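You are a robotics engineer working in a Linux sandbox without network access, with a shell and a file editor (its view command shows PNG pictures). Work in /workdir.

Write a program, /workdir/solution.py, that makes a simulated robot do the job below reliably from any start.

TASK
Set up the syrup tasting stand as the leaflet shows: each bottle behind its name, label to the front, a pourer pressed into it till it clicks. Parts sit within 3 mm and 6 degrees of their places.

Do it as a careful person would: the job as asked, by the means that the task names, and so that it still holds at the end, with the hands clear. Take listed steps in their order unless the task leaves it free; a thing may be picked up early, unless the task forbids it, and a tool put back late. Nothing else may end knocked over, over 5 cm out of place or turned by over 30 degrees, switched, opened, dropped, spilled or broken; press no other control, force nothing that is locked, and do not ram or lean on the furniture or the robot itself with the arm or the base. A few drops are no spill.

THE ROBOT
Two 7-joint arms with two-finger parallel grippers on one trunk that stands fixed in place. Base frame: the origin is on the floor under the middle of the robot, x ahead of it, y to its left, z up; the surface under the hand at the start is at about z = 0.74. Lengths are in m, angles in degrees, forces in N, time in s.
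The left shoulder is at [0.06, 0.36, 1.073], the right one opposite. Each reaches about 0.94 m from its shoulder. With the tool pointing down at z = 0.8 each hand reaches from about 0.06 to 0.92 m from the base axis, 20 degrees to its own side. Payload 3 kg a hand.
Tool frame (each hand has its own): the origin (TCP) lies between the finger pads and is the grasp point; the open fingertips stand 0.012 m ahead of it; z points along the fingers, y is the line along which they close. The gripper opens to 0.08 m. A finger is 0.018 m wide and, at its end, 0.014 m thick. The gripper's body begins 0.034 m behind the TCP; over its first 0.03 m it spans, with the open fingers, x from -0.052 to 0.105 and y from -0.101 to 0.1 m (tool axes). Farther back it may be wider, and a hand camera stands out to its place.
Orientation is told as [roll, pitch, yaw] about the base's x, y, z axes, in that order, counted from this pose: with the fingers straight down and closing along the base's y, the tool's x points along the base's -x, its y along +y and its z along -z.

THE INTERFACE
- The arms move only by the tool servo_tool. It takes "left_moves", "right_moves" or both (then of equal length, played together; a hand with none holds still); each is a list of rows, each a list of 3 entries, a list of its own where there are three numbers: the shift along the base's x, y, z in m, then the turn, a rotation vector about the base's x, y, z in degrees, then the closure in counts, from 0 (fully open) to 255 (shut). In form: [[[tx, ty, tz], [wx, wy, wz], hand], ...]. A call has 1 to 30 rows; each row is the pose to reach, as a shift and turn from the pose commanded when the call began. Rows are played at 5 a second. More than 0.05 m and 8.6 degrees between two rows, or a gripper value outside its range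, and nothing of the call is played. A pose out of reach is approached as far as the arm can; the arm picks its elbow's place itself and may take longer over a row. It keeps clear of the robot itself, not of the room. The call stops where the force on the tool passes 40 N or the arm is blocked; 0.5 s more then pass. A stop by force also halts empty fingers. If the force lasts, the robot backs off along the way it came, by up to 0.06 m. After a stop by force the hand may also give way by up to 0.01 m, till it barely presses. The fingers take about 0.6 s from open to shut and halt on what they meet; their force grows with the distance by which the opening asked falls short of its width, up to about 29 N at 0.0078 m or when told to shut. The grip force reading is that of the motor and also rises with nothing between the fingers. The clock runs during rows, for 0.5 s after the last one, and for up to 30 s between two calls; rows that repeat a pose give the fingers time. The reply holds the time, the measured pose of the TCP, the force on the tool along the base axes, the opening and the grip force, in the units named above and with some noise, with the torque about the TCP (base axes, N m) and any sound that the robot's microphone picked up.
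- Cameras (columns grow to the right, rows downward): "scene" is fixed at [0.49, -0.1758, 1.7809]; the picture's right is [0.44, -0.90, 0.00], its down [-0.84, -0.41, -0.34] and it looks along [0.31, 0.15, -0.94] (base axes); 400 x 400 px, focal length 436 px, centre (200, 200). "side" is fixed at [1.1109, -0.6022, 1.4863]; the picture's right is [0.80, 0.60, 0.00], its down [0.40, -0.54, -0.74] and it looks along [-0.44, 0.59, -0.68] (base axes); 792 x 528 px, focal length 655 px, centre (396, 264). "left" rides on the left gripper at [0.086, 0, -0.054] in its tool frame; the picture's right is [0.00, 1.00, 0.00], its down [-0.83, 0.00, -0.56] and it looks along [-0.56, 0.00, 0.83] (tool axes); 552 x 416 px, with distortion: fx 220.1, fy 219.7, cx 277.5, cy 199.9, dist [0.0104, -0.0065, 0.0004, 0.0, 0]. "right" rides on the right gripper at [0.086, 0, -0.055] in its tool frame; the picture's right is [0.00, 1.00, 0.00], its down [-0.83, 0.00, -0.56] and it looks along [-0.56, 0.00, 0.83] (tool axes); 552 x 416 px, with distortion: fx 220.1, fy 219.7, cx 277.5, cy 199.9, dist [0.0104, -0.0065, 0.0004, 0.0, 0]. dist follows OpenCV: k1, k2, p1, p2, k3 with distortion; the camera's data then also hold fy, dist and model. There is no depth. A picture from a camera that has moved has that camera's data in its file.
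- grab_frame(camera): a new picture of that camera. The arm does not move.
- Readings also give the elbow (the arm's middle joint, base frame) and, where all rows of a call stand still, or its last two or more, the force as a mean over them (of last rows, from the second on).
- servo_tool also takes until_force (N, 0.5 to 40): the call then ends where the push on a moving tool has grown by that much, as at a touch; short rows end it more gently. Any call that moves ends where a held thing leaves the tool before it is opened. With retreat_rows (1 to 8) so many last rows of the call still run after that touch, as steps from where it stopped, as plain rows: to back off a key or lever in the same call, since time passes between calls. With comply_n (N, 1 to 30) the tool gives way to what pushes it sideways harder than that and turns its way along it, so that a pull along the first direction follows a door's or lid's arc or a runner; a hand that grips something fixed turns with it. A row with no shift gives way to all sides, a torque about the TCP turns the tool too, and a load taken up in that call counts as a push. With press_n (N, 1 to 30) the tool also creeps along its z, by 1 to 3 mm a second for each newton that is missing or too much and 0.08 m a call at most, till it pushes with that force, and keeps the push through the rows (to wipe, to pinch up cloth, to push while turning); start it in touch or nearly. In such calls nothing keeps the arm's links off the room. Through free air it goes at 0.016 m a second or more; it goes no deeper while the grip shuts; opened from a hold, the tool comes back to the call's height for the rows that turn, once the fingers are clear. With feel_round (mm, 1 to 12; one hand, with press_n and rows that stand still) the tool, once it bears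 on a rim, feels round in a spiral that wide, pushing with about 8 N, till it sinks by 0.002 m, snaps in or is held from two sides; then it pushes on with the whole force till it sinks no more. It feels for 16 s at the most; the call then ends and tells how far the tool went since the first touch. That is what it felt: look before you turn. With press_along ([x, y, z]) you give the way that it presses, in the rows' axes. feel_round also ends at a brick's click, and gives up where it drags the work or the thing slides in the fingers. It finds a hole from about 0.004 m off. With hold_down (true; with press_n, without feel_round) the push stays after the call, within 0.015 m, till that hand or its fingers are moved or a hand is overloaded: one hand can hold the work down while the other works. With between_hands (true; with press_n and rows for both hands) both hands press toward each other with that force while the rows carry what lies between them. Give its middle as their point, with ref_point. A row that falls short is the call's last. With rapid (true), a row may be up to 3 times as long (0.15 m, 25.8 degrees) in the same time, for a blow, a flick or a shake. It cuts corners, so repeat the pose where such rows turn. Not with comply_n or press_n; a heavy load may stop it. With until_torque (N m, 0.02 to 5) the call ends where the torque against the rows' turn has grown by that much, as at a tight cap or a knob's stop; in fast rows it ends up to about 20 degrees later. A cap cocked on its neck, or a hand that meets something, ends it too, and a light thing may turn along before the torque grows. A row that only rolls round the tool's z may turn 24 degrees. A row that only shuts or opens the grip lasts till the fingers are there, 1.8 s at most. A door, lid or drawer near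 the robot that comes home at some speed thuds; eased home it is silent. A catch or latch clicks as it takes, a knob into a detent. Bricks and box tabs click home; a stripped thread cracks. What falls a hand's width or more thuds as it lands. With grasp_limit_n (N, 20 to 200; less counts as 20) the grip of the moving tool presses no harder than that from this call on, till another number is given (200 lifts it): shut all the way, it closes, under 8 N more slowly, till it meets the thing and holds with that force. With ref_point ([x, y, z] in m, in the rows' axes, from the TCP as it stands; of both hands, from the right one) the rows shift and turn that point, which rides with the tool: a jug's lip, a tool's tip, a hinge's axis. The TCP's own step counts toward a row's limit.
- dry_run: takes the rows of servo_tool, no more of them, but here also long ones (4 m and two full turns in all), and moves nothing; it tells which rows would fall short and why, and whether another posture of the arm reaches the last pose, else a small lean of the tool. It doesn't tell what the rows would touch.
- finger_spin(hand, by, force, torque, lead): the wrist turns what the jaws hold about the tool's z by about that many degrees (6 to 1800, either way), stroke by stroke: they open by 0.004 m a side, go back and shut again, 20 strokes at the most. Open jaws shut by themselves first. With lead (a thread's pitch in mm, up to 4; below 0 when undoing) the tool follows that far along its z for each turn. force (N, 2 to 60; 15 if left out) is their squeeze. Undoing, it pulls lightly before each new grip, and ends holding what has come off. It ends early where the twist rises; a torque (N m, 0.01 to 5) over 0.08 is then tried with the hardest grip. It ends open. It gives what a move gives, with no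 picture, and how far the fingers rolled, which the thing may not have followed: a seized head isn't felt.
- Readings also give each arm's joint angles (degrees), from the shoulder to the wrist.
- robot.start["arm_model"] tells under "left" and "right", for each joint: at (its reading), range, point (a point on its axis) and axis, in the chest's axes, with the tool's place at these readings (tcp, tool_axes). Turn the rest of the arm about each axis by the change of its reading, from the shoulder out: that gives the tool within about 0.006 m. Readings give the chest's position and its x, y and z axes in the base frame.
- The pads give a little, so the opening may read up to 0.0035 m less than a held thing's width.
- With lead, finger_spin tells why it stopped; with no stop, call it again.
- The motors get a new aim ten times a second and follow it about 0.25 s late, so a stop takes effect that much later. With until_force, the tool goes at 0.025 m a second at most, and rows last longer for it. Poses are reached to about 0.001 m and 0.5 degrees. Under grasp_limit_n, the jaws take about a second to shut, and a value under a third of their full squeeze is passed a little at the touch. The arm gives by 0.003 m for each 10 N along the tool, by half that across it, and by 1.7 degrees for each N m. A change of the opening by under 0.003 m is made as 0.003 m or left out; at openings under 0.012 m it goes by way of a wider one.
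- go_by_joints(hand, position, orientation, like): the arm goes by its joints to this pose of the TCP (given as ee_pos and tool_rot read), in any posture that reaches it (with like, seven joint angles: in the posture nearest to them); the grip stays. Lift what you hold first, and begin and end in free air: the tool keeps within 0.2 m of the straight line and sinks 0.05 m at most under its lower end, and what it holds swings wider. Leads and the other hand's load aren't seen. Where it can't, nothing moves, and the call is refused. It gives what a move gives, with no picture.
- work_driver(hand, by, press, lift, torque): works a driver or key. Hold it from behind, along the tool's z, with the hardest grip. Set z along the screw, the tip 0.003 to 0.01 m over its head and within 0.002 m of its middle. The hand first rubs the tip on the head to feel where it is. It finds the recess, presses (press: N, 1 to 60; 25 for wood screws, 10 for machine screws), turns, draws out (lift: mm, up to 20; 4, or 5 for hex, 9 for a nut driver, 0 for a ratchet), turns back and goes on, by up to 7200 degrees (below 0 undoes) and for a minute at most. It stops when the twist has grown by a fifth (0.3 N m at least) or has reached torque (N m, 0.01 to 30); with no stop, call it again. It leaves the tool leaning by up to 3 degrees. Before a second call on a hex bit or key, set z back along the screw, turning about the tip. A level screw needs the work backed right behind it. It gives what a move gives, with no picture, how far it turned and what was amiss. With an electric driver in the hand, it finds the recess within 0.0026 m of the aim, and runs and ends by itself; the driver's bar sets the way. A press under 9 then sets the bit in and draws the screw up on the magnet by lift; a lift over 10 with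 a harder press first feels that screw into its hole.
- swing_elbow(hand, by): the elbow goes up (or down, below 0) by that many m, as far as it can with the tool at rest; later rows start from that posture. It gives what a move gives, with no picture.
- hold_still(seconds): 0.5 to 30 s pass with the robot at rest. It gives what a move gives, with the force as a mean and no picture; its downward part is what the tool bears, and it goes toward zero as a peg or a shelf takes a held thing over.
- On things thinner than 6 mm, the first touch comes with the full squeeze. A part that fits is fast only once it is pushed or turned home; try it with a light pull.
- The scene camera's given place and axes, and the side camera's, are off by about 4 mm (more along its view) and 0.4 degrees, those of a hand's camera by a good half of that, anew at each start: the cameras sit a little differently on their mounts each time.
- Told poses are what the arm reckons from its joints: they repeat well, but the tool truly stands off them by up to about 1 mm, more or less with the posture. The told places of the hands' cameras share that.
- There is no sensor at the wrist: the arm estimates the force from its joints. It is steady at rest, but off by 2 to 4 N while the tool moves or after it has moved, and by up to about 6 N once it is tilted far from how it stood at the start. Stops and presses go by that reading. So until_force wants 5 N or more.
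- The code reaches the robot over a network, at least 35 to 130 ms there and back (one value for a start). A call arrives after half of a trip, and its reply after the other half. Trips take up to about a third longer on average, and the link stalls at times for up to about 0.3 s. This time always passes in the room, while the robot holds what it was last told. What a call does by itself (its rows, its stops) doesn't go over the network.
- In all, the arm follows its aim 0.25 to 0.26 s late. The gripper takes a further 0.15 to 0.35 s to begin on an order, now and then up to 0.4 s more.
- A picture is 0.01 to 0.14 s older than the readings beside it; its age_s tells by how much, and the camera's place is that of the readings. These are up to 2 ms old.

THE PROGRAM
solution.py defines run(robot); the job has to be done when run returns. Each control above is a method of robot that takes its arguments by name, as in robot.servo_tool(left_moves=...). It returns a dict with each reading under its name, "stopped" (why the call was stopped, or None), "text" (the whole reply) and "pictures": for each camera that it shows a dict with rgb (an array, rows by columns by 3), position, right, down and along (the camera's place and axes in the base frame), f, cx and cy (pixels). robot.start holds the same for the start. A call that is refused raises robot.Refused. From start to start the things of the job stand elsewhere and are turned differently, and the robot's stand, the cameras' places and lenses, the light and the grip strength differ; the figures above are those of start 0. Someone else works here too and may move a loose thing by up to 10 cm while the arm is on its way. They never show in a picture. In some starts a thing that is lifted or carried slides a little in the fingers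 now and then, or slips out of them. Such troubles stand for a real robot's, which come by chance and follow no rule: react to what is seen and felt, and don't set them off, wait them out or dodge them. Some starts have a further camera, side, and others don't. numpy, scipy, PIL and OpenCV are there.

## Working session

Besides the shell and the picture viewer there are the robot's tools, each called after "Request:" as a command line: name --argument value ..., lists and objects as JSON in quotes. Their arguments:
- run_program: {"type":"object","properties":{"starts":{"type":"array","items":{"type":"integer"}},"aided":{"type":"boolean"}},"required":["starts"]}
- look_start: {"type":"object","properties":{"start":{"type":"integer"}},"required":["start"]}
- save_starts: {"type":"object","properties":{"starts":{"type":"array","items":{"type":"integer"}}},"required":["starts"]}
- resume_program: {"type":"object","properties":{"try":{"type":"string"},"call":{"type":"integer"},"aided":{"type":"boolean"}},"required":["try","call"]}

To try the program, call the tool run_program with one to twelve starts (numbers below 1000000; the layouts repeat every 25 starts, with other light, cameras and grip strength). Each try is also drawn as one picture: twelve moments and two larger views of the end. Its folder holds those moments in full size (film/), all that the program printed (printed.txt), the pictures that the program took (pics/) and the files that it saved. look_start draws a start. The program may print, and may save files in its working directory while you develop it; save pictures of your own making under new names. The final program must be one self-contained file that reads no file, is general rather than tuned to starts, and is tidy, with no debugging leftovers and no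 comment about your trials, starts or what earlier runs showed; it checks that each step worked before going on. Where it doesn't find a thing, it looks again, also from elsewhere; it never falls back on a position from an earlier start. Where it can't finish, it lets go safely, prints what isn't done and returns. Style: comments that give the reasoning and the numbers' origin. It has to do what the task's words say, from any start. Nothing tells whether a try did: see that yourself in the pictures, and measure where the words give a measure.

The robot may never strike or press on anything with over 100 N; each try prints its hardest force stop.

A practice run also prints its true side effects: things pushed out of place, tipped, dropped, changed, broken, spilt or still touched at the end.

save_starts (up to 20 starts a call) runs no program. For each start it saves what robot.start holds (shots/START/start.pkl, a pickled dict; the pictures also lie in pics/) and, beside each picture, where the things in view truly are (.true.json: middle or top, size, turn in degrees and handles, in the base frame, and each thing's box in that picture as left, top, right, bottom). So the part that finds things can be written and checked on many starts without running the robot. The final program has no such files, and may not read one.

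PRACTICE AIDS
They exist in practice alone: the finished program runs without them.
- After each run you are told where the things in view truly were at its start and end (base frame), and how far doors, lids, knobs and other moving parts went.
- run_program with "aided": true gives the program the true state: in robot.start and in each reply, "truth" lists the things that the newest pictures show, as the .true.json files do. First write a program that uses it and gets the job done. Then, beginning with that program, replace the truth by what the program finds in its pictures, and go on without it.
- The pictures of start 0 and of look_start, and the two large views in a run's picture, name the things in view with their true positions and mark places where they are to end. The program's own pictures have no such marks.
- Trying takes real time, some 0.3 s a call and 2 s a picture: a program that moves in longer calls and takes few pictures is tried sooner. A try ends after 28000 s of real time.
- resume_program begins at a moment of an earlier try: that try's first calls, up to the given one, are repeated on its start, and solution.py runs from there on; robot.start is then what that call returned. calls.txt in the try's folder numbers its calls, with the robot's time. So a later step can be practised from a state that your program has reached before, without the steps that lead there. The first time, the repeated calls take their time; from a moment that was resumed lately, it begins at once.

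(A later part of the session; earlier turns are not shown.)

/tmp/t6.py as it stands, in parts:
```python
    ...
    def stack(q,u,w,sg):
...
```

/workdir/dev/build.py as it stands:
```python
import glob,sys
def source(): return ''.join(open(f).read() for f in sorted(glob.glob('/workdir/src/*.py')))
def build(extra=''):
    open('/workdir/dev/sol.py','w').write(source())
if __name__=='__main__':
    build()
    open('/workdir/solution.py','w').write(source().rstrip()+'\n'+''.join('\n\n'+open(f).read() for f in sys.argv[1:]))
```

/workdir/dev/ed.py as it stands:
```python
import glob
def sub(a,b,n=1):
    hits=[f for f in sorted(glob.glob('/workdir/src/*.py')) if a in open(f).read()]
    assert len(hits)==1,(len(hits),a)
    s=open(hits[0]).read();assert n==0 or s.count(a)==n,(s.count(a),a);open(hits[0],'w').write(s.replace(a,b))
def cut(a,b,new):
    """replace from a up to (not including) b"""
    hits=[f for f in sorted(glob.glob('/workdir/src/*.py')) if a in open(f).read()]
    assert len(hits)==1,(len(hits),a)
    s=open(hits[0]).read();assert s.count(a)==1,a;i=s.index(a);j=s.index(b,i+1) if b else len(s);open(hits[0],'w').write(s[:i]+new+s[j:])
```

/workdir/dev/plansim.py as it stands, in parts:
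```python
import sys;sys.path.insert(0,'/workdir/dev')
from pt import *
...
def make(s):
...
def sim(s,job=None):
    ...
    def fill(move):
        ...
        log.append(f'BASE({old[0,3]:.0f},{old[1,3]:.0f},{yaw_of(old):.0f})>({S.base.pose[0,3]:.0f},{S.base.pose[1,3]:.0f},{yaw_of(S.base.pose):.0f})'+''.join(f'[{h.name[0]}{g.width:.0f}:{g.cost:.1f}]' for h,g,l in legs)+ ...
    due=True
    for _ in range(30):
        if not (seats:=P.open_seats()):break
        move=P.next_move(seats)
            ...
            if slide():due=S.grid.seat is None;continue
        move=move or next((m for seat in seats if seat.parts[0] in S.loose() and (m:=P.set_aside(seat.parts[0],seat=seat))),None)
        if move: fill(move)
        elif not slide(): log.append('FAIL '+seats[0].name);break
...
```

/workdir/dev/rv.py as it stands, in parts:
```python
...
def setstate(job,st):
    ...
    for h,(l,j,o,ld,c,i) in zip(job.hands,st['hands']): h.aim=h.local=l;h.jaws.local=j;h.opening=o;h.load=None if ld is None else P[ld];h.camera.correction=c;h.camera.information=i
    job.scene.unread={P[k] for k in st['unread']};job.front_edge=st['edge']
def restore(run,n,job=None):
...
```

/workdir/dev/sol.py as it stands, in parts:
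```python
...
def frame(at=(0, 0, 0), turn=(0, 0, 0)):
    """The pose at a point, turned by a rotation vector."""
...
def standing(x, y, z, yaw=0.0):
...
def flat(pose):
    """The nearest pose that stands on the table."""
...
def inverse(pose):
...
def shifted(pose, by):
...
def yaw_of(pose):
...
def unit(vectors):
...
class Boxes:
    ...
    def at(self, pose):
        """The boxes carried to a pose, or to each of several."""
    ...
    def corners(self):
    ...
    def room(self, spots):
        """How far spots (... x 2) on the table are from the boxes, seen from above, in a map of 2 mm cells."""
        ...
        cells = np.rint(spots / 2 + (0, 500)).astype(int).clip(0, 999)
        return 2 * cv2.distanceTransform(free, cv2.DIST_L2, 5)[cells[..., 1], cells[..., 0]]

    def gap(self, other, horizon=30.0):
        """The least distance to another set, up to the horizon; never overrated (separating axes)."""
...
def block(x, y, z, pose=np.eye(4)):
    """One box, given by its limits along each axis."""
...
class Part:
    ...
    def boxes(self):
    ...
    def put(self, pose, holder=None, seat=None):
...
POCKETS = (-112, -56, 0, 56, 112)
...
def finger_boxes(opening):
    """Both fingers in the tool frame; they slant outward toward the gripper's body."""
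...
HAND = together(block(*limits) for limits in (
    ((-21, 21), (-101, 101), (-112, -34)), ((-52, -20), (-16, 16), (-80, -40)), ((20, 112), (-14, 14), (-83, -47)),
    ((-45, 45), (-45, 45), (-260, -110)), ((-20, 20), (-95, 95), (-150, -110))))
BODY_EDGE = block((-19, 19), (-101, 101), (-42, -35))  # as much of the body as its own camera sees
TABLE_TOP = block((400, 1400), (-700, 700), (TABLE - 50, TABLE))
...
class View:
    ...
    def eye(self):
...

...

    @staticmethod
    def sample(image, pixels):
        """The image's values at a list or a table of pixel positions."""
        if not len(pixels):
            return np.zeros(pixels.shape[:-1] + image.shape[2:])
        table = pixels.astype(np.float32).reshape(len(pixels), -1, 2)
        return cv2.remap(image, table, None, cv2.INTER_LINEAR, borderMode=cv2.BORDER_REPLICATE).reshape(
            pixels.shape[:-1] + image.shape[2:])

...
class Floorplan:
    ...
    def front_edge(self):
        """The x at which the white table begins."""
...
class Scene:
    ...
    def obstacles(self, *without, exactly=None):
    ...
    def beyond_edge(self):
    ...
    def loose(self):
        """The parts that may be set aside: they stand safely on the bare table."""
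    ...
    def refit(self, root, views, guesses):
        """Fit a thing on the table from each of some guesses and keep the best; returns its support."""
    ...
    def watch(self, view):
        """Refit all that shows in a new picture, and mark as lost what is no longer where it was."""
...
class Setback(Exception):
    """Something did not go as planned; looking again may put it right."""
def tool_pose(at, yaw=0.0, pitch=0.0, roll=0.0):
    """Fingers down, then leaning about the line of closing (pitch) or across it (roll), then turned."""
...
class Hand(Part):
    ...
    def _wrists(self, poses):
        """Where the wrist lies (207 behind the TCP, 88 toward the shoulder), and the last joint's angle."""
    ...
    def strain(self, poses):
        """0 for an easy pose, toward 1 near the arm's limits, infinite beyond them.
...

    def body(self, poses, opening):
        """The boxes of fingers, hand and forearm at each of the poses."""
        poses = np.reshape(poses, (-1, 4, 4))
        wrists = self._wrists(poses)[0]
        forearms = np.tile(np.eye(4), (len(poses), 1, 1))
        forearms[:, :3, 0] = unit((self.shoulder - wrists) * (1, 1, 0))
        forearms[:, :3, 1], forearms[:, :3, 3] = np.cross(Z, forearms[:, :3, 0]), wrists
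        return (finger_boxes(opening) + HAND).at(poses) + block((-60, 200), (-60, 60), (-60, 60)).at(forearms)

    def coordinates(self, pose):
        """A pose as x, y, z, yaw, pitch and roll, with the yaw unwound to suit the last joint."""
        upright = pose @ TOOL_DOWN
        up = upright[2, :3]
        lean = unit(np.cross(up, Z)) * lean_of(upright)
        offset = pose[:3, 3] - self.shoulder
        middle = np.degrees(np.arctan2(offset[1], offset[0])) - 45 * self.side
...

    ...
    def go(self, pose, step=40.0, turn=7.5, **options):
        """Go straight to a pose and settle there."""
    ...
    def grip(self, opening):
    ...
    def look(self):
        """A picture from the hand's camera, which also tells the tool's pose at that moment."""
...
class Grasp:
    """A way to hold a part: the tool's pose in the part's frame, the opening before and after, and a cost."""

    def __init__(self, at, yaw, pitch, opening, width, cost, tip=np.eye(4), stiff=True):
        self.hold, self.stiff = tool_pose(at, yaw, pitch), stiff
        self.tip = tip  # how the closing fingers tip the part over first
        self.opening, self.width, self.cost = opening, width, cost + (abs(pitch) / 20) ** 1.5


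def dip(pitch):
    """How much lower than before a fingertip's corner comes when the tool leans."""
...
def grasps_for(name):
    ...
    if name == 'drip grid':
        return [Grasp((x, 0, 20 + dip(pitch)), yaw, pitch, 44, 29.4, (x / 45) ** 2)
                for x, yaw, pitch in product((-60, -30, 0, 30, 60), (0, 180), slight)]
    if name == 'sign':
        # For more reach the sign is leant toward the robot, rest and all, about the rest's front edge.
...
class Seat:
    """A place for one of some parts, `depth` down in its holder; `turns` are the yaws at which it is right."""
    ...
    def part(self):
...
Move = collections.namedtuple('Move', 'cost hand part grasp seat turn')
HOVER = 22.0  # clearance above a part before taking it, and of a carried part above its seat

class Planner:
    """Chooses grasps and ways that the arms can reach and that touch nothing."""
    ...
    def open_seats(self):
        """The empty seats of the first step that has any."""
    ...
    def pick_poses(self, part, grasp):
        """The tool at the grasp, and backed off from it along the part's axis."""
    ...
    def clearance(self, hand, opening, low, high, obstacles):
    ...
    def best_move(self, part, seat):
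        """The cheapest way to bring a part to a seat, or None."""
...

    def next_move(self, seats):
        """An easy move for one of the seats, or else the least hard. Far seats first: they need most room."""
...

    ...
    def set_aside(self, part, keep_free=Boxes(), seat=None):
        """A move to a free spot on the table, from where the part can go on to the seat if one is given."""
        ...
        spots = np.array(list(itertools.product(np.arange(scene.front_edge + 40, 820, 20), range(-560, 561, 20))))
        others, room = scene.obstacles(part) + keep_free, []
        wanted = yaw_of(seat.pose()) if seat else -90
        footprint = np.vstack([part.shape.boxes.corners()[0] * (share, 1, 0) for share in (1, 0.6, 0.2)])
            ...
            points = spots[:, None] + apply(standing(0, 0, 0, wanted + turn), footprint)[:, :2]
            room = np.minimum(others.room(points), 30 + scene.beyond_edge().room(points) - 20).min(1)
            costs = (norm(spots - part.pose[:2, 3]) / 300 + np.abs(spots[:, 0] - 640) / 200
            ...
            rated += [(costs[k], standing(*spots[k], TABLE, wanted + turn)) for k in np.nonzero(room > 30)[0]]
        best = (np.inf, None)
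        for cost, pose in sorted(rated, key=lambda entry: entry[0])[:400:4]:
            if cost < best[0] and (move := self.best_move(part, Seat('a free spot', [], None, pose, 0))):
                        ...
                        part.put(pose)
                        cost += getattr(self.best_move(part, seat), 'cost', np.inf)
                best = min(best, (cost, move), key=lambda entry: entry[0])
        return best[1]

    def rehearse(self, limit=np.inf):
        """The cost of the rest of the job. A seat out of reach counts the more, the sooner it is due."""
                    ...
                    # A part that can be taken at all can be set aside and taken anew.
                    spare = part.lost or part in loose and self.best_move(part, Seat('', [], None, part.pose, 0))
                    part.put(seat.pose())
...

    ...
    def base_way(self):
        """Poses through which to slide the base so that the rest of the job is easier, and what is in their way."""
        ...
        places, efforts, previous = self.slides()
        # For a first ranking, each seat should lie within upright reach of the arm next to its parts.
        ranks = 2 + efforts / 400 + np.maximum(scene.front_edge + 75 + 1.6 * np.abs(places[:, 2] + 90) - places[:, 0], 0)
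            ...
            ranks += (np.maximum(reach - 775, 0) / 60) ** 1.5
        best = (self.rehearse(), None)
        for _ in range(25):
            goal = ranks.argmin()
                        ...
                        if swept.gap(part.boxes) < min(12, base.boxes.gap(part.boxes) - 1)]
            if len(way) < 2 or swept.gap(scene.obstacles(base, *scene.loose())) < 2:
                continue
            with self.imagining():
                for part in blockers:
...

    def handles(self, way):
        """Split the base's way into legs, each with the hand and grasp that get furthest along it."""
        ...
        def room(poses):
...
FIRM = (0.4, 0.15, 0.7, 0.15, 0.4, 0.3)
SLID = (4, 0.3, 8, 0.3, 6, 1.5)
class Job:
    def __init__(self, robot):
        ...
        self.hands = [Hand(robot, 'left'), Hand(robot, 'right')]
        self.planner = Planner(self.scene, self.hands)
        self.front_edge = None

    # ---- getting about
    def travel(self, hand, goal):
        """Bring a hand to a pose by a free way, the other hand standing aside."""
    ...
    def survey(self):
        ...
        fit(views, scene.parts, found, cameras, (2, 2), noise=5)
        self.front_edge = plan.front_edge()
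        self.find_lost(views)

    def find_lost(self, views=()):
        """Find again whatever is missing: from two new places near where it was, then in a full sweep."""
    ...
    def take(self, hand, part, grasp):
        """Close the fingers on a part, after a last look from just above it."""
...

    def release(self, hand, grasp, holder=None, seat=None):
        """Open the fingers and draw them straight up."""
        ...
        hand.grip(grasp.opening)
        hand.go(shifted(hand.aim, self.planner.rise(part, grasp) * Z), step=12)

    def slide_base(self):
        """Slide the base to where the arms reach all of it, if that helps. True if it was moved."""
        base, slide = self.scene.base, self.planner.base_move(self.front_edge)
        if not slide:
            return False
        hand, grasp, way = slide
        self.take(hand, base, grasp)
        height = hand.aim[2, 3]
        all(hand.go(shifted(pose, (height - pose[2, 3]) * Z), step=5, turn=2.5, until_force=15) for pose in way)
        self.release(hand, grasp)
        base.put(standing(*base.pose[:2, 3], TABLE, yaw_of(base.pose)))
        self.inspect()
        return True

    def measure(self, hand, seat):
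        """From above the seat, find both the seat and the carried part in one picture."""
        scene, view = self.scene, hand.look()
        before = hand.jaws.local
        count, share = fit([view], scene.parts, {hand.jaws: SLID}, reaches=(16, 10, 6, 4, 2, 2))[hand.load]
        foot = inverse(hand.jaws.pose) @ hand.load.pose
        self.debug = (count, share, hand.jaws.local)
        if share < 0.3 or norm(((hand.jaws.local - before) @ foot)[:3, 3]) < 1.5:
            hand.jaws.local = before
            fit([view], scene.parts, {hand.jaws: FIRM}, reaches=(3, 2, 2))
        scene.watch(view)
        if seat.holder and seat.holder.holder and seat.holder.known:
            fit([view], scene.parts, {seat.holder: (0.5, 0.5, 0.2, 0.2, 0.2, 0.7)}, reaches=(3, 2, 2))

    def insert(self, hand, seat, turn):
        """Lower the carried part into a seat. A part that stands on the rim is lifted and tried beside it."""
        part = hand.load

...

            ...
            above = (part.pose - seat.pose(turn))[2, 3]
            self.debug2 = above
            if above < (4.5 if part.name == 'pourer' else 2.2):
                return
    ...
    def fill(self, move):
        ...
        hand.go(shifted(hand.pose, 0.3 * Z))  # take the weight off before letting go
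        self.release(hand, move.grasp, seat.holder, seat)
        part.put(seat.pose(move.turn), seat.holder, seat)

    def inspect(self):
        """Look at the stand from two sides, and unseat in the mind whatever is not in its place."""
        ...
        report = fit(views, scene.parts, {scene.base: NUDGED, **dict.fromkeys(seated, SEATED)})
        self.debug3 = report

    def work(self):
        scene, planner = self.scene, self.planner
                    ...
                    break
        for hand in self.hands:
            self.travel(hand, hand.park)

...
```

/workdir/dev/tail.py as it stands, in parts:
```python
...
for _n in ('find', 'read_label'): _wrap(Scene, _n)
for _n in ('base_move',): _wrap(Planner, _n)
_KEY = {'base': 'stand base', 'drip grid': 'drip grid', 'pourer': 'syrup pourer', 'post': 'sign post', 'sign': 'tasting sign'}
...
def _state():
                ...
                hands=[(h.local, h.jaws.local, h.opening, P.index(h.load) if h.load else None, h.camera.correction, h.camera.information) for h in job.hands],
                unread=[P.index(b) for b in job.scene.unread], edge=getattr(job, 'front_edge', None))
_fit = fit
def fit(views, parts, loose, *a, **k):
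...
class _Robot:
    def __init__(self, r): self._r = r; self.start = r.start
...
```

View /workdir/v/a.png

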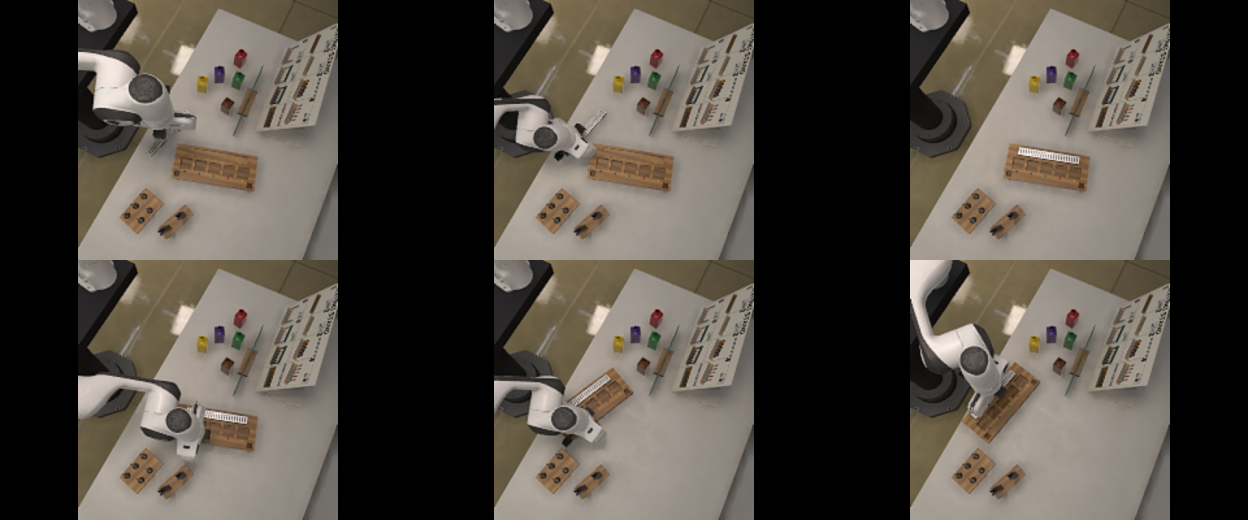

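```bash
cd /workdir && python3 - <<'EOF'
import sys;sys.path.insert(0,'/workdir/dev')
from ed import *
cut("    def body(self, poses, opening):","    def coordinates(",'''    def body(self, poses, opening):
        """The boxes of fingers, hand, wrist and forearm at each of the poses."""
        poses = np.reshape(poses, (-1, 4, 4))
        wrists = self._wrists(poses)[0]

        def facing_shoulder(up):
            back = np.cross(np.cross(up, self.shoulder - wrists), up)
            frames = poses.copy()
            frames[:, :3] = np.stack([unit(back), np.cross(up, unit(back)), up, wrists], 2)
            return frames

        return ((finger_boxes(opening) + HAND).at(poses) + WRIST.at(facing_shoulder(-poses[:, :3, 2]))
                + FOREARM.at(facing_shoulder(np.tile(Z, (len(poses), 1)))))

''')
sub("BODY_EDGE =","""# About the wrist's middle, x toward the shoulder. The forearm rises to the elbow and bulges to the arm's left.
WRIST = block((-135, 50), (-58, 58), (-50, 80))
FOREARM = block((-50, 260), (-130, 58), (-52, 52), frame(turn=-15 * Y))
BODY_EDGE =""")
sub("        return 2 * cv2.distanceTransform(free, cv2.DIST_L2, 5)[cells[..., 1], cells[..., 0]]","        return 2 * np.minimum(cv2.distanceTransform(free, cv2.DIST_L2, 5), 500)[cells[..., 1], cells[..., 0]]")
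cut("        # For a first ranking, each seat","        best = (self.rehearse(), None)",'''        xs, ys, yaws = places.T
        cos, sin = np.cos(np.radians(yaws)), np.sin(np.radians(yaws))
        # At the end the base has to lie wholly on the table.
        costs = 2 + efforts / 400 + np.maximum(scene.front_edge + 8 + 160 * np.abs(cos) + 68 * np.abs(sin) - xs, 0)
        # For a first ranking, both arms should reach every pocket with the tool upright.
        ranks = costs + sum((np.maximum(np.hypot(xs + cos * x - hand.shoulder[0], ys + sin * x - hand.shoulder[1])
                                        - 775, 0) / 60) ** 1.5 for x in POCKETS for hand in self.hands)
''')
sub("""            if len(way) < 2 or swept.gap(scene.obstacles(base, *scene.loose())) < 2:
                continue
""","""            if len(way) < 2 or swept.gap(scene.obstacles(base, *scene.loose())) < 2 or not takeable >= {*blockers}:
                continue
""")
sub("        best = (self.rehearse(), None)\n","        best, takeable = (self.rehearse(), None), set(filter(self.can_take, scene.loose()))\n")
sub("part in loose and self.best_move(part, Seat('', [], None, part.pose, 0))","part in loose and self.can_take(part)")
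sub("    def next_move(self","""    def can_take(self, part):
        return self.best_move(part, Seat('where it is', [], None, part.pose, 0)) is not None

    def next_move(self""")
EOF
cat > dev/all.sh <<'EOF'
cd /workdir; export OMP_NUM_THREADS=1 OPENBLAS_NUM_THREADS=1
(python3 dev/plansim.py 0 2 4 6 8 10 12 14 16 18 20 22 24 > /tmp/p0.txt 2>&1 & sleep 2; python3 dev/plansim.py 1 3 5 7 9 11 13 15 17 19 21 23 > /tmp/p1.txt 2>&1; wait); sort -n /tmp/p0.txt /tmp/p1.txt | sed -E 's/ ?(lem|ros|min|gra|car)L0\.[0-9]//g; s/ (pou|pos)[RL]0\.[0-9]//g'
EOF
bash dev/all.sh
```

```text
0 3s driR1.4 PARK- BASE(830,-134,10)>(638,-38,-80)[r42:0.3]2s sigL0.3
1 6s driL0.3 BASE(745,1,-92)>(673,25,-80)[r15:0.1]3s lemR1.0~ posR1.0 posR1.1 sigL0.3
2 6s driR0.4 BASE(801,-211,4)>(621,-151,-92)[r42:0.0]3s graR0.2 carR0.0 PARK-~ pouR1.0 sigL1.7
3 5s driR0.8 PARK- BASE(816,-87,-175)>(612,-15,-91)[r42:0.3]2s sigL0.7
4 4s driL0.3 BASE(721,19,-80)>(625,19,-86)[l15:0.1]2s sigL2.8
5 4s driL0.3 BASE(748,-9,-95)>(676,-33,-83)[r15:0.1]3s carL1.0 sigL3.1
6 10s PARK-driR0.0 BASE(811,25,13)>(643,73,-77)[l15:0.9]5s driR0.0 PARK-~ posR1.4 sigL0.3
7 4s driL0.0 BASE(738,-37,-89)>(654,-37,-83)[r15:0.1]2s posR1.0 posR1.0 sigL0.7
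8 5s driR2.8 BASE(908,-183,24)>(620,-63,-90)[r15:0.9]2s carL1.0~ sigL0.3
9 8s driL0.0 BASE(717,23,-86)>(645,-13,-86)[l15:0.1]4s PARK-~ PARK-~ sigL0.7
10 5s driR1.4 BASE(848,-40,-163)>(620,-52,-91)[r15:0.6]2s sigL0.4
11 5s driR0.8 PARK- BASE(807,-116,170)>(663,-8,-112)[r15:0.1]3s posR1.8 sigL1.0
12 5s driR5.0 BASE(702,-35,-87)>(618,-47,-93)[r42:0.0]3s pouR2.5c sigL0.7
13 4s driR2.1 BASE(887,-73,-20)>(659,-61,-80)[r15:1.6][r42:0.0]3s carL1.0 sigL0.8
14 6s driL0.0 BASE(714,88,-85)>(642,88,-79)[l42:0.0]3s PARK-~ posR1.1 posR2.1 sigL0.7
15 5s driL0.0 BASE(754,-3,-92)>(646,9,-80)[l15:0.4]3s posR1.0 posR2.4 sigL0.7
16 5s driR0.4 PARK- BASE(838,-192,2)>(646,-96,-76)[r15:0.1]2s PARK- carR0.1 pouR1.0 sigL0.7
17 5s driL0.0 BASE(768,0,-95)>(624,24,-95)[l15:0.4]3s posR1.0 sigL1.2
18 4s driR0.0 BASE(787,-28,-80)>(643,-40,-92)[r15:0.4]2s posR1.0 sigL2.1
19 4s driL0.0 BASE(710,12,-88)>(614,12,-88)[l15:0.1]2s sigL0.3
20 3s driL2.1 BASE(841,-22,158)>(613,26,-88)[r42:0.6]2s sigL0.7
21 5s driR1.1 BASE(850,-48,-14)>(634,12,-86)[r15:0.9]3s rosL1.5~ sigL0.3
22 4s driR0.8 PARK- BASE(833,-55,-23)>(641,5,-83)[r15:0.9]2s sigL0.3
23 4s driL0.0 BASE(757,81,-92)>(637,81,-80)[l15:0.1]3s carL1.1 posR1.8 sigL1.8
24 7s BASE(676,25,-100)>(664,49,-76)[l42:0.0]2s FAIL the drip grid in its trough
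```

```bash
cd /workdir && cat > /tmp/d.py <<'EOF'
import sys;sys.path.insert(0,'/workdir/dev')
from top import *
for s in (24,12):
  job=make(s);S=job.scene;P=job.planner
  for h in job.hands:
    for g in P.grasps['drip grid']:
        low,high=P.pick_poses(S.grid,g);st=h.strain([low,high]).max()
        if np.isfinite(st):
            gaps={p.name:round(float(P.clearance(h,g.opening,low,high,p.boxes))) for p in S.parts if p is not S.grid}
            print(s,h.name,h.coordinates(low).round(),round(st,1),{k:v for k,v in gaps.items() if v<8})
EOF
python3 /tmp/d.py
```

```text
12 right [ 845. -139.  762.   65.  -20.    0.] 0.5 {'post block': 4}
```

```bash
cd /workdir && python3 - <<'EOF'
import sys;sys.path.insert(0,'/workdir/dev')
from ed import *
sub('''    def __init__(self, at, yaw, pitch, opening, width, cost, tip=np.eye(4), stiff=True):
        self.hold, self.stiff = tool_pose(at, yaw, pitch), stiff
''','''    def __init__(self, at, yaw, pitch, opening, width, cost, tip=np.eye(4), roll=0, stiff=True):
        self.hold = tool_pose(at, yaw, pitch, roll)
        self.stiff = stiff  # other grasps only serve to set a part down on the bare table
''')
sub("""        return [Grasp((x, 0, 20 + dip(pitch)), yaw, pitch, 44, 29.4, (x / 45) ** 2)
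                for x, yaw, pitch in product((-60, -30, 0, 30, 60), (0, 180), slight)]""",
"""        return [Grasp((x, 0, 20 + dip(pitch) + abs(roll) / 12), yaw, pitch, 44, 29.4 + abs(roll) / 12,
                      (x / 45) ** 2 + abs(roll) / 8, roll=roll, stiff=not roll)
                for x, yaw, pitch, roll in product((-60, -30, 0, 30, 60), (0, 180), slight, (0, -12, 12))]""")
sub("""        others, room = scene.obstacles(part) + keep_free, []
""","""        others = scene.obstacles(part) + keep_free
""")
sub("30 + scene.beyond_edge().room(points) - 20).min(1)","scene.beyond_edge().room(points) + 10).min(1)")
sub("        best = (np.inf, None)\n        for cost, pose in sorted(rated","        best = (12.0, None)\n        for cost, pose in sorted(rated")
sub("""                        cost += getattr(self.best_move(part, seat), 'cost', np.inf)
""","""                        onward = self.best_move(part, seat)
                    cost += onward.cost if onward and onward.cost < AWKWARD else np.inf
""")
sub("HOVER = 22.0","AWKWARD = 3.0  # the cost from which a move is worth a detour\nHOVER = 22.0")
sub("""        self.planner = Planner(self.scene, self.hands)
        self.front_edge = None
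""","""        self.planner = Planner(self.scene, self.hands)
        self.base_spot = None  # where the base was when it was last judged to lie well
""")
sub("self.front_edge = plan.front_edge()","scene.front_edge = plan.front_edge()")
cut("    def slide_base(self):","    def measure(",'''    def slide_base(self):
        """Slide the base to where the arms reach all of it, if that helps. True if anything was done."""
        scene, planner, base = self.scene, self.planner, self.scene.base
        way, blockers = planner.base_way() or ((), ())
        for part in blockers:
            move = planner.set_aside(part, base.shape.boxes.at(way))
            if not move:
                raise Setback(f'there is no room to set the {part.name} aside')
            self.fill(move)
        for hand, grasp, poses in planner.handles(way):
            self.take(hand, base, grasp)
            hand.load = None
            base.put(flat(base.pose))
            # The arm is springy: aiming 1.5 higher takes 5 N, most of the weight, off the table.
            hand.go(shifted(hand.aim, 1.5 * Z))
            # Friction may turn the base in the fingers, so it is looked at after every few centimetres.
            for pose in poses[::-3][::-1]:
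                hold = inverse(base.pose) @ hand.aim
                free = hand.go(pose @ hold, step=5, turn=2.5, until_force=15)
                base.put(flat(hand.pose @ inverse(hold)))
                pivot = frame(hold[:3, 3])
                base.lost = scene.refit(base, [hand.look()], [
                    base.pose @ pivot @ frame(turn=lag * Z) @ inverse(pivot) for lag in (0, -3, 3, -6, 6)]) < 0.35
                if base.lost or not free:
                    break
            self.release(hand, grasp)
            if base.lost or not free:
                raise Setback('the base did not slide as it should')
        return bool(way)

''')
cut("    def release(self","    def slide_base(",'''    def release(self, hand, grasp):
        """Open the fingers and draw them straight up."""
        hand.load = None
        hand.grip(grasp.opening)
        hand.go(shifted(hand.aim, grasp.rise * Z), step=12)

''')
sub('''    @staticmethod
    def rise(part, grasp):
        """How far the tool rises from a grasp till its fingertips are well above the part."""
        top = part.shape.boxes.corners()[..., 2].max()
        return top - grasp.hold[2, 3] + 12 + HOVER

''','''    @staticmethod
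    def rise(part, grasp):
        """How far the tool rises from a grasp till its fingertips are well above the part."""
        return part.shape.boxes.corners()[..., 2].max() - grasp.hold[2, 3] + 12 + HOVER

''')
sub("    def release(self, hand, grasp):","    def release(self, hand, part, grasp):")
sub("grasp.rise * Z","self.planner.rise(part, grasp) * Z")
sub("            self.release(hand, grasp)\n            if base","            self.release(hand, base, grasp)\n            if base")
cut("    def measure(self","    def insert(",'''    def measure(self, hand, seat):
        """From above the seat, find both the seat and the carried part in one picture."""
        scene, view = self.scene, hand.look()
        before = hand.jaws.local
        fit([view], scene.parts, {hand.jaws: SLID}, reaches=(16, 10, 6, 4, 2, 2))
        hand.jaws.local = before
        fit([view], scene.parts, {hand.jaws: FIRM}, reaches=(3, 2, 2))
        scene.watch(view)
        if seat.holder and seat.holder.holder and seat.holder.known:
            fit([view], scene.parts, {seat.holder: (0.5, 0.5, 0.2, 0.2, 0.2, 0.7)}, reaches=(3, 2, 2))

''')
sub("            self.debug2 = above\n","")
sub("""        self.release(hand, move.grasp, seat.holder, seat)
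        part.put(seat.pose(move.turn), seat.holder, seat)
""","""        part.put(seat.pose(move.turn), seat.holder, seat if seat.holder else None)
        self.release(hand, part, move.grasp)
""")
sub("        self.debug3 = report\n","")
cut("    def work(self):","        for hand in self.hands:\n            self.travel(hand, hand.park)",'''    def advance(self, seats):
        """Do the next thing toward filling the open seats of a step."""
        scene, planner = self.scene, self.planner
        move = planner.next_move(seats)
        # The grid goes in before the base is slid, if it can: that clears the front of the table.
        judged = self.base_spot is not None and np.abs(self.base_spot - scene.base.boxes.corners()).max() < 20
        if not judged and not (move and move.part is scene.grid):
            moved = self.slide_base()
            self.base_spot = scene.base.boxes.corners() if scene.grid.seat or not moved else None
            if moved:
                return
        if not move or move.cost > AWKWARD:
            detours = (planner.set_aside(part, seat=seat) for seat in seats for part in seat.parts if part in scene.loose())
            move = next(filter(None, detours), move)
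        if move:
            self.fill(move)
        elif not self.slide_base():
            raise Setback(f'there is no way to put {seats[0].name}')
        if all(seat.part for seat in seats):
            self.inspect()

    def work(self):
        self.survey()
        setbacks = 0
        while (seats := self.planner.open_seats()) and setbacks < 12:
            try:
                self.find_lost()
                self.advance(seats)
            except Setback as setback:
                print(f'Setback: {setback}.')
                setbacks += 1
                if any(hand.load for hand in self.hands):
                    break
''')
EOF
sed -i "s/edge=getattr(job, 'front_edge', None)/edge=job.scene.front_edge/; s/for _n in ('base_move',)/for _n in ('base_way', 'set_aside')/" dev/tail.py; sed -i "s/job.front_edge=st/job.scene.front_edge=st/" dev/rv.py
python3 - <<'EOF'
s=open('/workdir/dev/plansim.py').read()
s=s.replace("        move=move or next((m for seat in seats if seat.parts[0] in S.loose() and (m:=P.set_aside(seat.parts[0],seat=seat))),None)\n","        if not move or move.cost>AWKWARD: move=next((m for seat in seats if seat.parts[0] in S.loose() and (m:=P.set_aside(seat.parts[0],seat=seat))),move)\n")
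open('/workdir/dev/plansim.py','w').write(s)
EOF
python3 dev/plansim.py 24 12; python3 dev/build.py dev/tail.py
```

```text
24 9s BASE(676,25,-100)>(664,49,-76)[l42:0.0]3s FAIL the drip grid in its trough
12 7s PARK-driR4.7~ driR0.0 BASE(702,-35,-87)>(618,-47,-93)[r42:0.0]3s lemL0.0 rosL0.0 minL0.0 graL0.0 carL0.0 pouR0.0 pouR0.0 pouR0.0 pouR0.0 pouR2.5c posR0.0 posR0.0 sigL0.7
```

```bash
cd /workdir && sed -i 's/for s in (24,12)/for s in (24,)/' /tmp/d.py && python3 /tmp/d.py | head -12; cat > /tmp/e.py <<'EOF'
import sys;sys.path.insert(0,'/workdir/dev')
from top import *
job=make(12);S=job.scene;P=job.planner;h=job.hands[1]
for q in S.pourers[3:]:
    for g in P.grasps['pourer'][:10]:
        low,high=P.pick_poses(q,g);st=h.strain([low,high]).max()
        gaps={p.name:round(float(P.clearance(h,g.opening,low,high,p.boxes))) for p in S.parts if p is not q}
        print(h.name,h.coordinates(low).round(),round(st,1),{k:v for k,v in gaps.items() if v<8})
EOF
python3 /tmp/e.py | head -12
```

```text
24 left [823.  74. 763. -91. -20.  12.] 0.0 {'base': 1, 'sign': -5}
24 left [823.  74. 762. -91. -10.  12.] 0.2 {'base': 5, 'sign': -1}
24 left [823.  74. 761. -91.   0.  12.] 0.6 {'base': 7, 'sign': 2}
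24 left [823.  74. 763.  89.  20. -12.] 0.9 {'base': 1, 'sign': -5}
24 left [823.  44. 763. -91. -20.  12.] 0.3 {'base': 1, 'sign': -5}
24 left [823.  44. 762. -91. -10.  12.] 0.6 {'base': 5, 'sign': -1}
24 left [822.  14. 763. -91. -20.  12.] 0.7 {'base': 1}
24 right [821. -16. 763.  89. -20. -12.] 0.6 {'base': 1}
24 right [821. -16. 762.  89. -10. -12.] 1.0 {'base': 5}
24 right [821. -46. 763.  89. -20. -12.] 0.2 {'base': 1, 'post block': 2}
24 right [821. -46. 762.  89. -10. -12.] 0.5 {'base': 5}
24 right [821. -46. 761.  89.   0. -12.] 1.0 {'base': 7}
right [ 655. -287.  792.  -14.  -20.    0.] 0.0 {'pourer': 6}
right [ 655. -287.  791.  -14.  -10.    0.] 0.0 {'pourer': 6}
right [ 655. -287.  790.  -14.    0.    0.] 0.0 {'pourer': 6}
right [ 655. -287.  791.  -14.   10.    0.] 0.0 {'pourer': 6}
right [ 655. -287.  792.  -14.   20.    0.] 0.0 {'pourer': 6}
right [ 655. -287.  792.  166.  -20.    0.] 0.0 {'pourer': 6, 'post': 4}
right [ 655. -287.  791.  166.  -10.    0.] 0.0 {'pourer': 6}
right [ 655. -287.  790.  166.    0.    0.] 0.0 {'pourer': 6}
right [ 655. -287.  791.  166.   10.    0.] 0.0 {'pourer': 6}
right [ 655. -287.  792.  166.   20.    0.] 0.0 {'pourer': 6}
right [ 644. -331.  792.  -14.  -20.    0.] 0.0 {'pourer': 6}
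right [ 644. -331.  791.  -14.  -10.    0.] 0.0 {'pourer': 6}
```

```bash
cd /workdir && cat > /tmp/e.py <<'EOF'
import sys;sys.path.insert(0,'/workdir/dev')
from top import *
job=make(12);S=job.scene;P=job.planner;h=job.hands[1]
S.base.put(standing(618,-47,740,-93))
for st in P.steps[:2]:
    for seat in st: seat.parts[0].put(seat.pose(),seat.holder,seat)
for q in S.pourers: print([round(P.best_move(q,seat).cost,1) for seat in P.steps[2]])
q=S.pourers[0]
for g in P.grasps['pourer'][:5]:
    low,high=P.pick_poses(q,g)
    print(h.coordinates(low).round(),{p.name:round(float(P.clearance(h,g.opening,low,high,p.boxes))) for p in S.parts if p is not q and P.clearance(h,g.opening,low,high,p.boxes)<8})
job=make(24);S=job.scene;P=job.planner
import inspect,textwrap
src=textwrap.dedent(inspect.getsource(Planner.set_aside)).replace("    best = (12.0, None)","    best = (12.0, None);print(len(rated),[(p[:2,3].tolist(),round(yaw_of(p))) for c,p in sorted(rated,key=lambda e:e[0])[:400:40]])").replace("            best = min(","            print(pose[:2,3],move.cost,cost);best = min(")
exec(src,vars(sol));sol.set_aside(P,S.grid,seat=P.steps[0][0])
EOF
python3 /tmp/e.py | head -32
```

```text
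[np.float64(2.5), np.float64(2.5), np.float64(2.5), np.float64(2.5), np.float64(2.5)]
[np.float64(0.0), np.float64(0.0), np.float64(0.0), np.float64(0.0), np.float64(0.0)]
[np.float64(0.0), np.float64(0.0), np.float64(0.0), np.float64(0.0), np.float64(0.0)]
[np.float64(0.0), np.float64(0.0), np.float64(0.0), np.float64(0.0), np.float64(0.0)]
[np.float64(0.0), np.float64(0.0), np.float64(0.0), np.float64(0.0), np.float64(0.0)]
[ 612. -253.  792.  -14.  -20.    0.] {'caramel bottle': -20, 'pourer': 6}
[ 612. -253.  791.  -14.  -10.    0.] {'caramel bottle': -20, 'pourer': 6}
[ 612. -253.  790.  -14.    0.    0.] {'caramel bottle': -16, 'pourer': 6}
[ 612. -253.  791.  -14.   10.    0.] {'caramel bottle': -10, 'pourer': 6}
[ 612. -253.  792.  -14.   20.    0.] {'caramel bottle': -3, 'pourer': 8}
478 [([651.0, -500.0], -100), ([791.0, -480.0], -100), ([731.0, -480.0], -145), ([811.0, -420.0], -145), ([791.0, 520.0], -55), ([651.0, -480.0], -55), ([631.0, -460.0], -100), ([751.0, -460.0], -55), ([791.0, 520.0], -10), ([811.0, 540.0], -10)]
```

```bash
cd /workdir && python3 - <<'EOF'
import sys;sys.path.insert(0,'/workdir/dev')
from ed import *
cut("        return [Grasp((x, 0, 20 + dip(pitch) + abs(roll) / 12)","    if name == 'sign':","""        # Leaning across the line of closing grips it askew, which is still good enough to bring it nearer.
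        return ([Grasp((x, 0, 20 + dip(pitch)), yaw, pitch, 42, 29.4, (x / 45) ** 2)
                 for x, yaw, pitch in product(range(-60, 61, 30), (0, 180), slight)]
                + [Grasp((x, 0, 21 + dip(pitch)), yaw, pitch, 39, 30.5, 1.5 + (x / 45) ** 2, roll=roll, stiff=False)
                   for x, yaw, pitch, roll in product(range(-60, 61, 30), (0, 180), slight, (-11, 11))])
""")
EOF
python3 dev/plansim.py 24 12; python3 dev/build.py dev/tail.py
```

```text
24 9s BASE(676,25,-100)>(664,49,-76)[l42:0.0]3s PARK-driR5.3 driR0.0 carL0.0 graL0.4 minL0.0 rosL0.0 lemL0.0 pouR0.0 pouR0.0 pouR0.0 pouR0.0 pouR0.4 posR0.0 posR1.2 sigL2.6
12 7s PARK-driR4.7~ driR0.0 BASE(702,-35,-87)>(618,-47,-93)[r42:0.0]2s lemL0.0 rosL0.0 minL0.0 graL0.0 carL0.0 pouR0.0 pouR0.0 pouR0.0 pouR0.0 pouR2.5c posR0.0 posR0.0 sigL0.7
```

Request:
run_program --starts '[5,10,0,7]' --aided true

```text
start 5: the program ran to its end; ended at 743 s after 433 calls; force stops 0; side effects: none; picture: runs/012_start5/film.png
truly, at the start (base frame, m): tasting stand base middle [0.748, -0.009, 0.753], turned -95.0 degrees; lemon taster bottle middle [0.597, 0.154, 0.789], turned -74.0 degrees; rose taster bottle middle [0.762, 0.4, 0.789], turned 89.0 degrees; mint taster bottle middle [0.64, 0.25, 0.789], turned -109.0 degrees; grape taster bottle middle [0.617, 0.35, 0.789], turned -61.0 degrees; caramel taster bottle middle [0.79, 0.269, 0.789], turned -92.0 degrees; sign post middle [0.819, -0.25, 0.833], turned -72.0 degrees; sign post middle [0.841, -0.316, 0.833], turned -72.0 degrees; drip grid middle [0.591, -0.064, 0.748], turned 109.0 degrees; tasting sign middle [0.911, 0.168, 0.775], turned -91.0 degrees; syrup pourer middle [0.628, -0.272, 0.779], turned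 -108.0 degrees; syrup pourer middle [0.614, -0.315, 0.779], turned -108.0 degrees; syrup pourer middle [0.6, -0.357, 0.779], turned -108.0 degrees; syrup pourer middle [0.668, -0.309, 0.779], turned -108.0 degrees; syrup pourer middle [0.654, -0.352, 0.779], turned -108.0 degrees; pourer block middle [0.638, -0.323, 0.75], turned -108.0 degrees
truly, at the end (base frame, m): tasting stand base middle [0.676, -0.032, 0.753], turned -83.0 degrees; lemon taster bottle middle [0.669, 0.08, 0.802], turned -83.0 degrees; rose taster bottle middle [0.675, 0.024, 0.802], turned -83.0 degrees; mint taster bottle middle [0.682, -0.032, 0.802], turned -83.0 degrees; grape taster bottle middle [0.688, -0.086, 0.802], turned -83.0 degrees; caramel taster bottle middle [0.696, -0.142, 0.802], turned -83.0 degrees; sign post middle [0.743, -0.165, 0.834], turned -83.0 degrees; sign post middle [0.708, 0.113, 0.834], turned -83.0 degrees; drip grid middle [0.634, -0.038, 0.768], turned 97.0 degrees; tasting sign middle [0.911, 0.168, 0.775], turned -91.0 degrees; syrup pourer middle [0.696, -0.142, 0.868], turned -86.0 degrees; syrup pourer middle [0.688, -0.086, 0.868], turned -81.0 degrees; syrup pourer middle [0.681, -0.032, 0.868], turned -83.0 degrees; syrup pourer middle [0.675, 0.024, 0.868], turned -83.0 degrees; syrup pourer middle [0.668, 0.08, 0.867], turned -84.0 degrees; pourer block middle [0.638, -0.323, 0.75], turned -108.0 degrees
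no click
no click
no click
no click
Setback: the fingers did not get hold of the sign.
Setback: the fingers did not get hold of the sign.
Setback: the fingers did not get hold of the sign.
Setback: the fingers did not get hold of the sign.
Setback: the fingers did not get hold of the sign.
Setback: the fingers did not get hold of the sign.
Setback: the fingers did not get hold of the sign.
Setback: the fingers did not get hold of the sign.
Setback: the fingers did not get hold of the sign.
Setback: the fingers did not get hold of the sign.
Setback: the fingers did not get hold of the sign.
Setback: the fingers did not get hold of the sign.
Not done: the sign in the posts.

start 10: the program ran to its end; ended at 441 s after 226 calls; force stops 0; side effects: none; picture: runs/012_start10/film.png
truly, at the start (base frame, m): tasting stand base middle [0.848, -0.04, 0.753], turned -163.0 degrees; lemon taster bottle middle [0.651, 0.244, 0.789], turned -74.0 degrees; rose taster bottle middle [0.741, 0.425, 0.789], turned -101.0 degrees; mint taster bottle middle [0.777, 0.326, 0.789], turned -90.0 degrees; grape taster bottle middle [0.694, 0.316, 0.789], turned -61.0 degrees; caramel taster bottle middle [0.785, 0.203, 0.789], turned -100.0 degrees; sign post middle [0.821, -0.253, 0.833], turned -112.0 degrees; sign post middle [0.795, -0.318, 0.833], turned -112.0 degrees; drip grid middle [0.616, 0.006, 0.748], turned -103.0 degrees; tasting sign middle [0.85, 0.268, 0.775], turned -87.0 degrees; syrup pourer middle [0.66, -0.259, 0.779], turned -104.0 degrees; syrup pourer middle [0.649, -0.302, 0.779], turned -104.0 degrees; syrup pourer middle [0.639, -0.346, 0.779], turned -104.0 degrees; syrup pourer middle [0.703, -0.293, 0.779], turned -104.0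 degrees; syrup pourer middle [0.692, -0.337, 0.779], turned -104.0 degrees; pourer block middle [0.674, -0.308, 0.75], turned -104.0 degrees
truly, at the end (base frame, m): tasting stand base middle [0.615, -0.028, 0.753], turned -95.0 degrees; lemon taster bottle middle [0.651, 0.244, 0.789], turned -74.0 degrees; rose taster bottle middle [0.741, 0.425, 0.789], turned -101.0 degrees; mint taster bottle middle [0.777, 0.326, 0.789], turned -90.0 degrees; grape taster bottle middle [0.694, 0.316, 0.789], turned -61.0 degrees; caramel taster bottle middle [0.785, 0.203, 0.789], turned -100.0 degrees; sign post middle [0.821, -0.253, 0.833], turned -112.0 degrees; sign post middle [0.795, -0.318, 0.833], turned -112.0 degrees; drip grid middle [0.573, -0.024, 0.768], turned -95.0 degrees; tasting sign middle [0.85, 0.268, 0.775], turned -87.0 degrees; syrup pourer middle [0.66, -0.259, 0.779], turned -104.0 degrees; syrup pourer middle [0.649, -0.302, 0.779], turned -104.0 degrees; syrup pourer middle [0.639, -0.346, 0.779], turned -104.0 degrees; syrup pourer middle [0.703, -0.293, 0.779], turned -104.0 degrees; syrup pourer middle [0.692, -0.337, 0.779], turned -104.0 degrees; pourer block middle [0.674, -0.308, 0.75], turned -104.0 degrees
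Setback: something has been moved.
Setback: something has been moved.
Setback: the base did not slide as it should.
Setback: something has been moved.
Setback: something has been moved.
Setback: something has been moved.
Setback: something has been moved.
Setback: something has been moved.
Setback: something has been moved.
Setback: something has been moved.
Setback: something has been moved.
Setback: something has been moved.
Not done: the lemon bottle in its pocket, the rose bottle in its pocket, the mint bottle in its pocket, the grape bottle in its pocket, the caramel bottle in its pocket, a pourer in the lemon bottle, a pourer in the rose bottle, a pourer in the mint bottle, a pourer in the grape bottle, a pourer in the caramel bottle, the left post in its socket, the right post in its socket, the sign in the posts.

start 0: the program ran to its end; ended at 380 s after 201 calls; force stops 0; side effects: none; picture: runs/012_start0/film.png
truly, at the start (base frame, m): tasting stand base middle [0.83, -0.134, 0.753], turned 10.0 degrees; lemon taster bottle middle [0.673, 0.089, 0.789], turned -100.0 degrees; rose taster bottle middle [0.787, 0.375, 0.789], turned -123.0 degrees; mint taster bottle middle [0.745, 0.287, 0.789], turned -113.0 degrees; grape taster bottle middle [0.616, 0.159, 0.789], turned -56.0 degrees; caramel taster bottle middle [0.746, 0.162, 0.789], turned -106.0 degrees; sign post middle [0.84, -0.294, 0.833], turned -101.0 degrees; sign post middle [0.826, -0.363, 0.833], turned -101.0 degrees; drip grid middle [0.581, -0.063, 0.748], turned 75.0 degrees; tasting sign middle [0.816, 0.165, 0.775], turned -84.0 degrees; syrup pourer middle [0.653, -0.28, 0.779], turned -127.0 degrees; syrup pourer middle [0.626, -0.316, 0.779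], turned -127.0 degrees; syrup pourer middle [0.6, -0.352, 0.779], turned -127.0 degrees; syrup pourer middle [0.68, -0.328, 0.779], turned -127.0 degrees; syrup pourer middle [0.653, -0.364, 0.779], turned -127.0 degrees; pourer block middle [0.647, -0.331, 0.75], turned -127.0 degrees
truly, at the end (base frame, m): tasting stand base middle [0.83, -0.134, 0.753], turned 10.0 degrees; lemon taster bottle middle [0.673, 0.089, 0.789], turned -100.0 degrees; rose taster bottle middle [0.787, 0.375, 0.789], turned -123.0 degrees; mint taster bottle middle [0.745, 0.287, 0.789], turned -113.0 degrees; grape taster bottle middle [0.616, 0.159, 0.789], turned -56.0 degrees; caramel taster bottle middle [0.746, 0.162, 0.789], turned -106.0 degrees; sign post middle [0.84, -0.294, 0.833], turned -101.0 degrees; sign post middle [0.826, -0.363, 0.833], turned -101.0 degrees; drip grid middle [0.838, -0.177, 0.768], turned -170.0 degrees; tasting sign middle [0.816, 0.165, 0.775], turned -84.0 degrees; syrup pourer middle [0.653, -0.28, 0.779], turned -127.0 degrees; syrup pourer middle [0.626, -0.316, 0.779], turned -127.0 degrees; syrup pourer middle [0.6, -0.352, 0.779], turned -127.0 degrees; syrup pourer middle [0.68, -0.328, 0.779], turned -127.0 degrees; syrup pourer middle [0.653, -0.364, 0.779], turned -127.0 degrees; pourer block middle [0.647, -0.331, 0.75], turned -127.0 degrees
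Setback: something has been moved.
Setback: something has been moved.
Setback: something has been moved.
Setback: something has been moved.
Setback: something has been moved.
Setback: something has been moved.
Setback: something has been moved.
Setback: something has been moved.
Setback: something has been moved.
Setback: something has been moved.
Setback: something has been moved.
Setback: something has been moved.
Not done: the lemon bottle in its pocket, the rose bottle in its pocket, the mint bottle in its pocket, the grape bottle in its pocket, the caramel bottle in its pocket, a pourer in the lemon bottle, a pourer in the rose bottle, a pourer in the mint bottle, a pourer in the grape bottle, a pourer in the caramel bottle, the left post in its socket, the right post in its socket, the sign in the posts.

start 7: the program ran to its end; ended at 318 s after 168 calls; force stops 0; side effects: ts lemon is still touched; picture: runs/012_start7/film.png
truly, at the start (base frame, m): tasting stand base middle [0.738, -0.037, 0.753], turned -89.0 degrees; lemon taster bottle middle [0.591, 0.16, 0.789], turned -86.0 degrees; rose taster bottle middle [0.764, 0.403, 0.789], turned -72.0 degrees; mint taster bottle middle [0.648, 0.257, 0.789], turned -101.0 degrees; grape taster bottle middle [0.602, 0.324, 0.789], turned -51.0 degrees; caramel taster bottle middle [0.687, 0.17, 0.789], turned -98.0 degrees; sign post middle [0.869, -0.211, 0.833], turned -71.0 degrees; sign post middle [0.891, -0.277, 0.833], turned -71.0 degrees; drip grid middle [0.571, 0.001, 0.748], turned -91.0 degrees; tasting sign middle [0.858, 0.29, 0.775], turned -95.0 degrees; syrup pourer middle [0.589, -0.267, 0.779], turned -99.0 degrees; syrup pourer middle [0.582, -0.312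, 0.779], turned -99.0 degrees; syrup pourer middle [0.575, -0.356, 0.779], turned -99.0 degrees; syrup pourer middle [0.635, -0.297, 0.779], turned -99.0 degrees; syrup pourer middle [0.628, -0.342, 0.779], turned -99.0 degrees; pourer block middle [0.607, -0.315, 0.75], turned -99.0 degrees
truly, at the end (base frame, m): tasting stand base middle [0.665, -0.038, 0.753], turned -107.0 degrees; lemon taster bottle middle [0.452, 0.521, 1.006], turned -96.0 degrees; rose taster bottle middle [0.764, 0.403, 0.789], turned -72.0 degrees; mint taster bottle middle [0.648, 0.257, 0.789], turned -101.0 degrees; grape taster bottle middle [0.602, 0.324, 0.789], turned -51.0 degrees; caramel taster bottle middle [0.687, 0.171, 0.789], turned -98.0 degrees; sign post middle [0.869, -0.211, 0.833], turned -71.0 degrees; sign post middle [0.891, -0.277, 0.833], turned -71.0 degrees; drip grid middle [0.624, -0.026, 0.768], turned -107.0 degrees; tasting sign middle [0.858, 0.29, 0.775], turned -95.0 degrees; syrup pourer middle [0.589, -0.267, 0.779], turned -99.0 degrees; syrup pourer middle [0.582, -0.312, 0.779], turned -99.0 degrees; syrup pourer middle [0.575, -0.356, 0.779], turned -99.0 degrees; syrup pourer middle [0.635, -0.297, 0.779], turned -99.0 degrees; syrup pourer middle [0.628, -0.342, 0.779], turned -99.0 degrees; pourer block middle [0.607, -0.315, 0.75], turned -99.0 degrees
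Setback: the base did not slide as it should.
Setback: something has been moved.
Setback: something has been moved.
Setback: the left hand was stopped on its way.
Not done: the lemon bottle in its pocket, the rose bottle in its pocket, the mint bottle in its pocket, the grape bottle in its pocket, the caramel bottle in its pocket, a pourer in the lemon bottle, a pourer in the rose bottle, a pourer in the mint bottle, a pourer in the grape bottle, a pourer in the caramel bottle, the left post in its socket, the right post in its socket, the sign in the posts.
```

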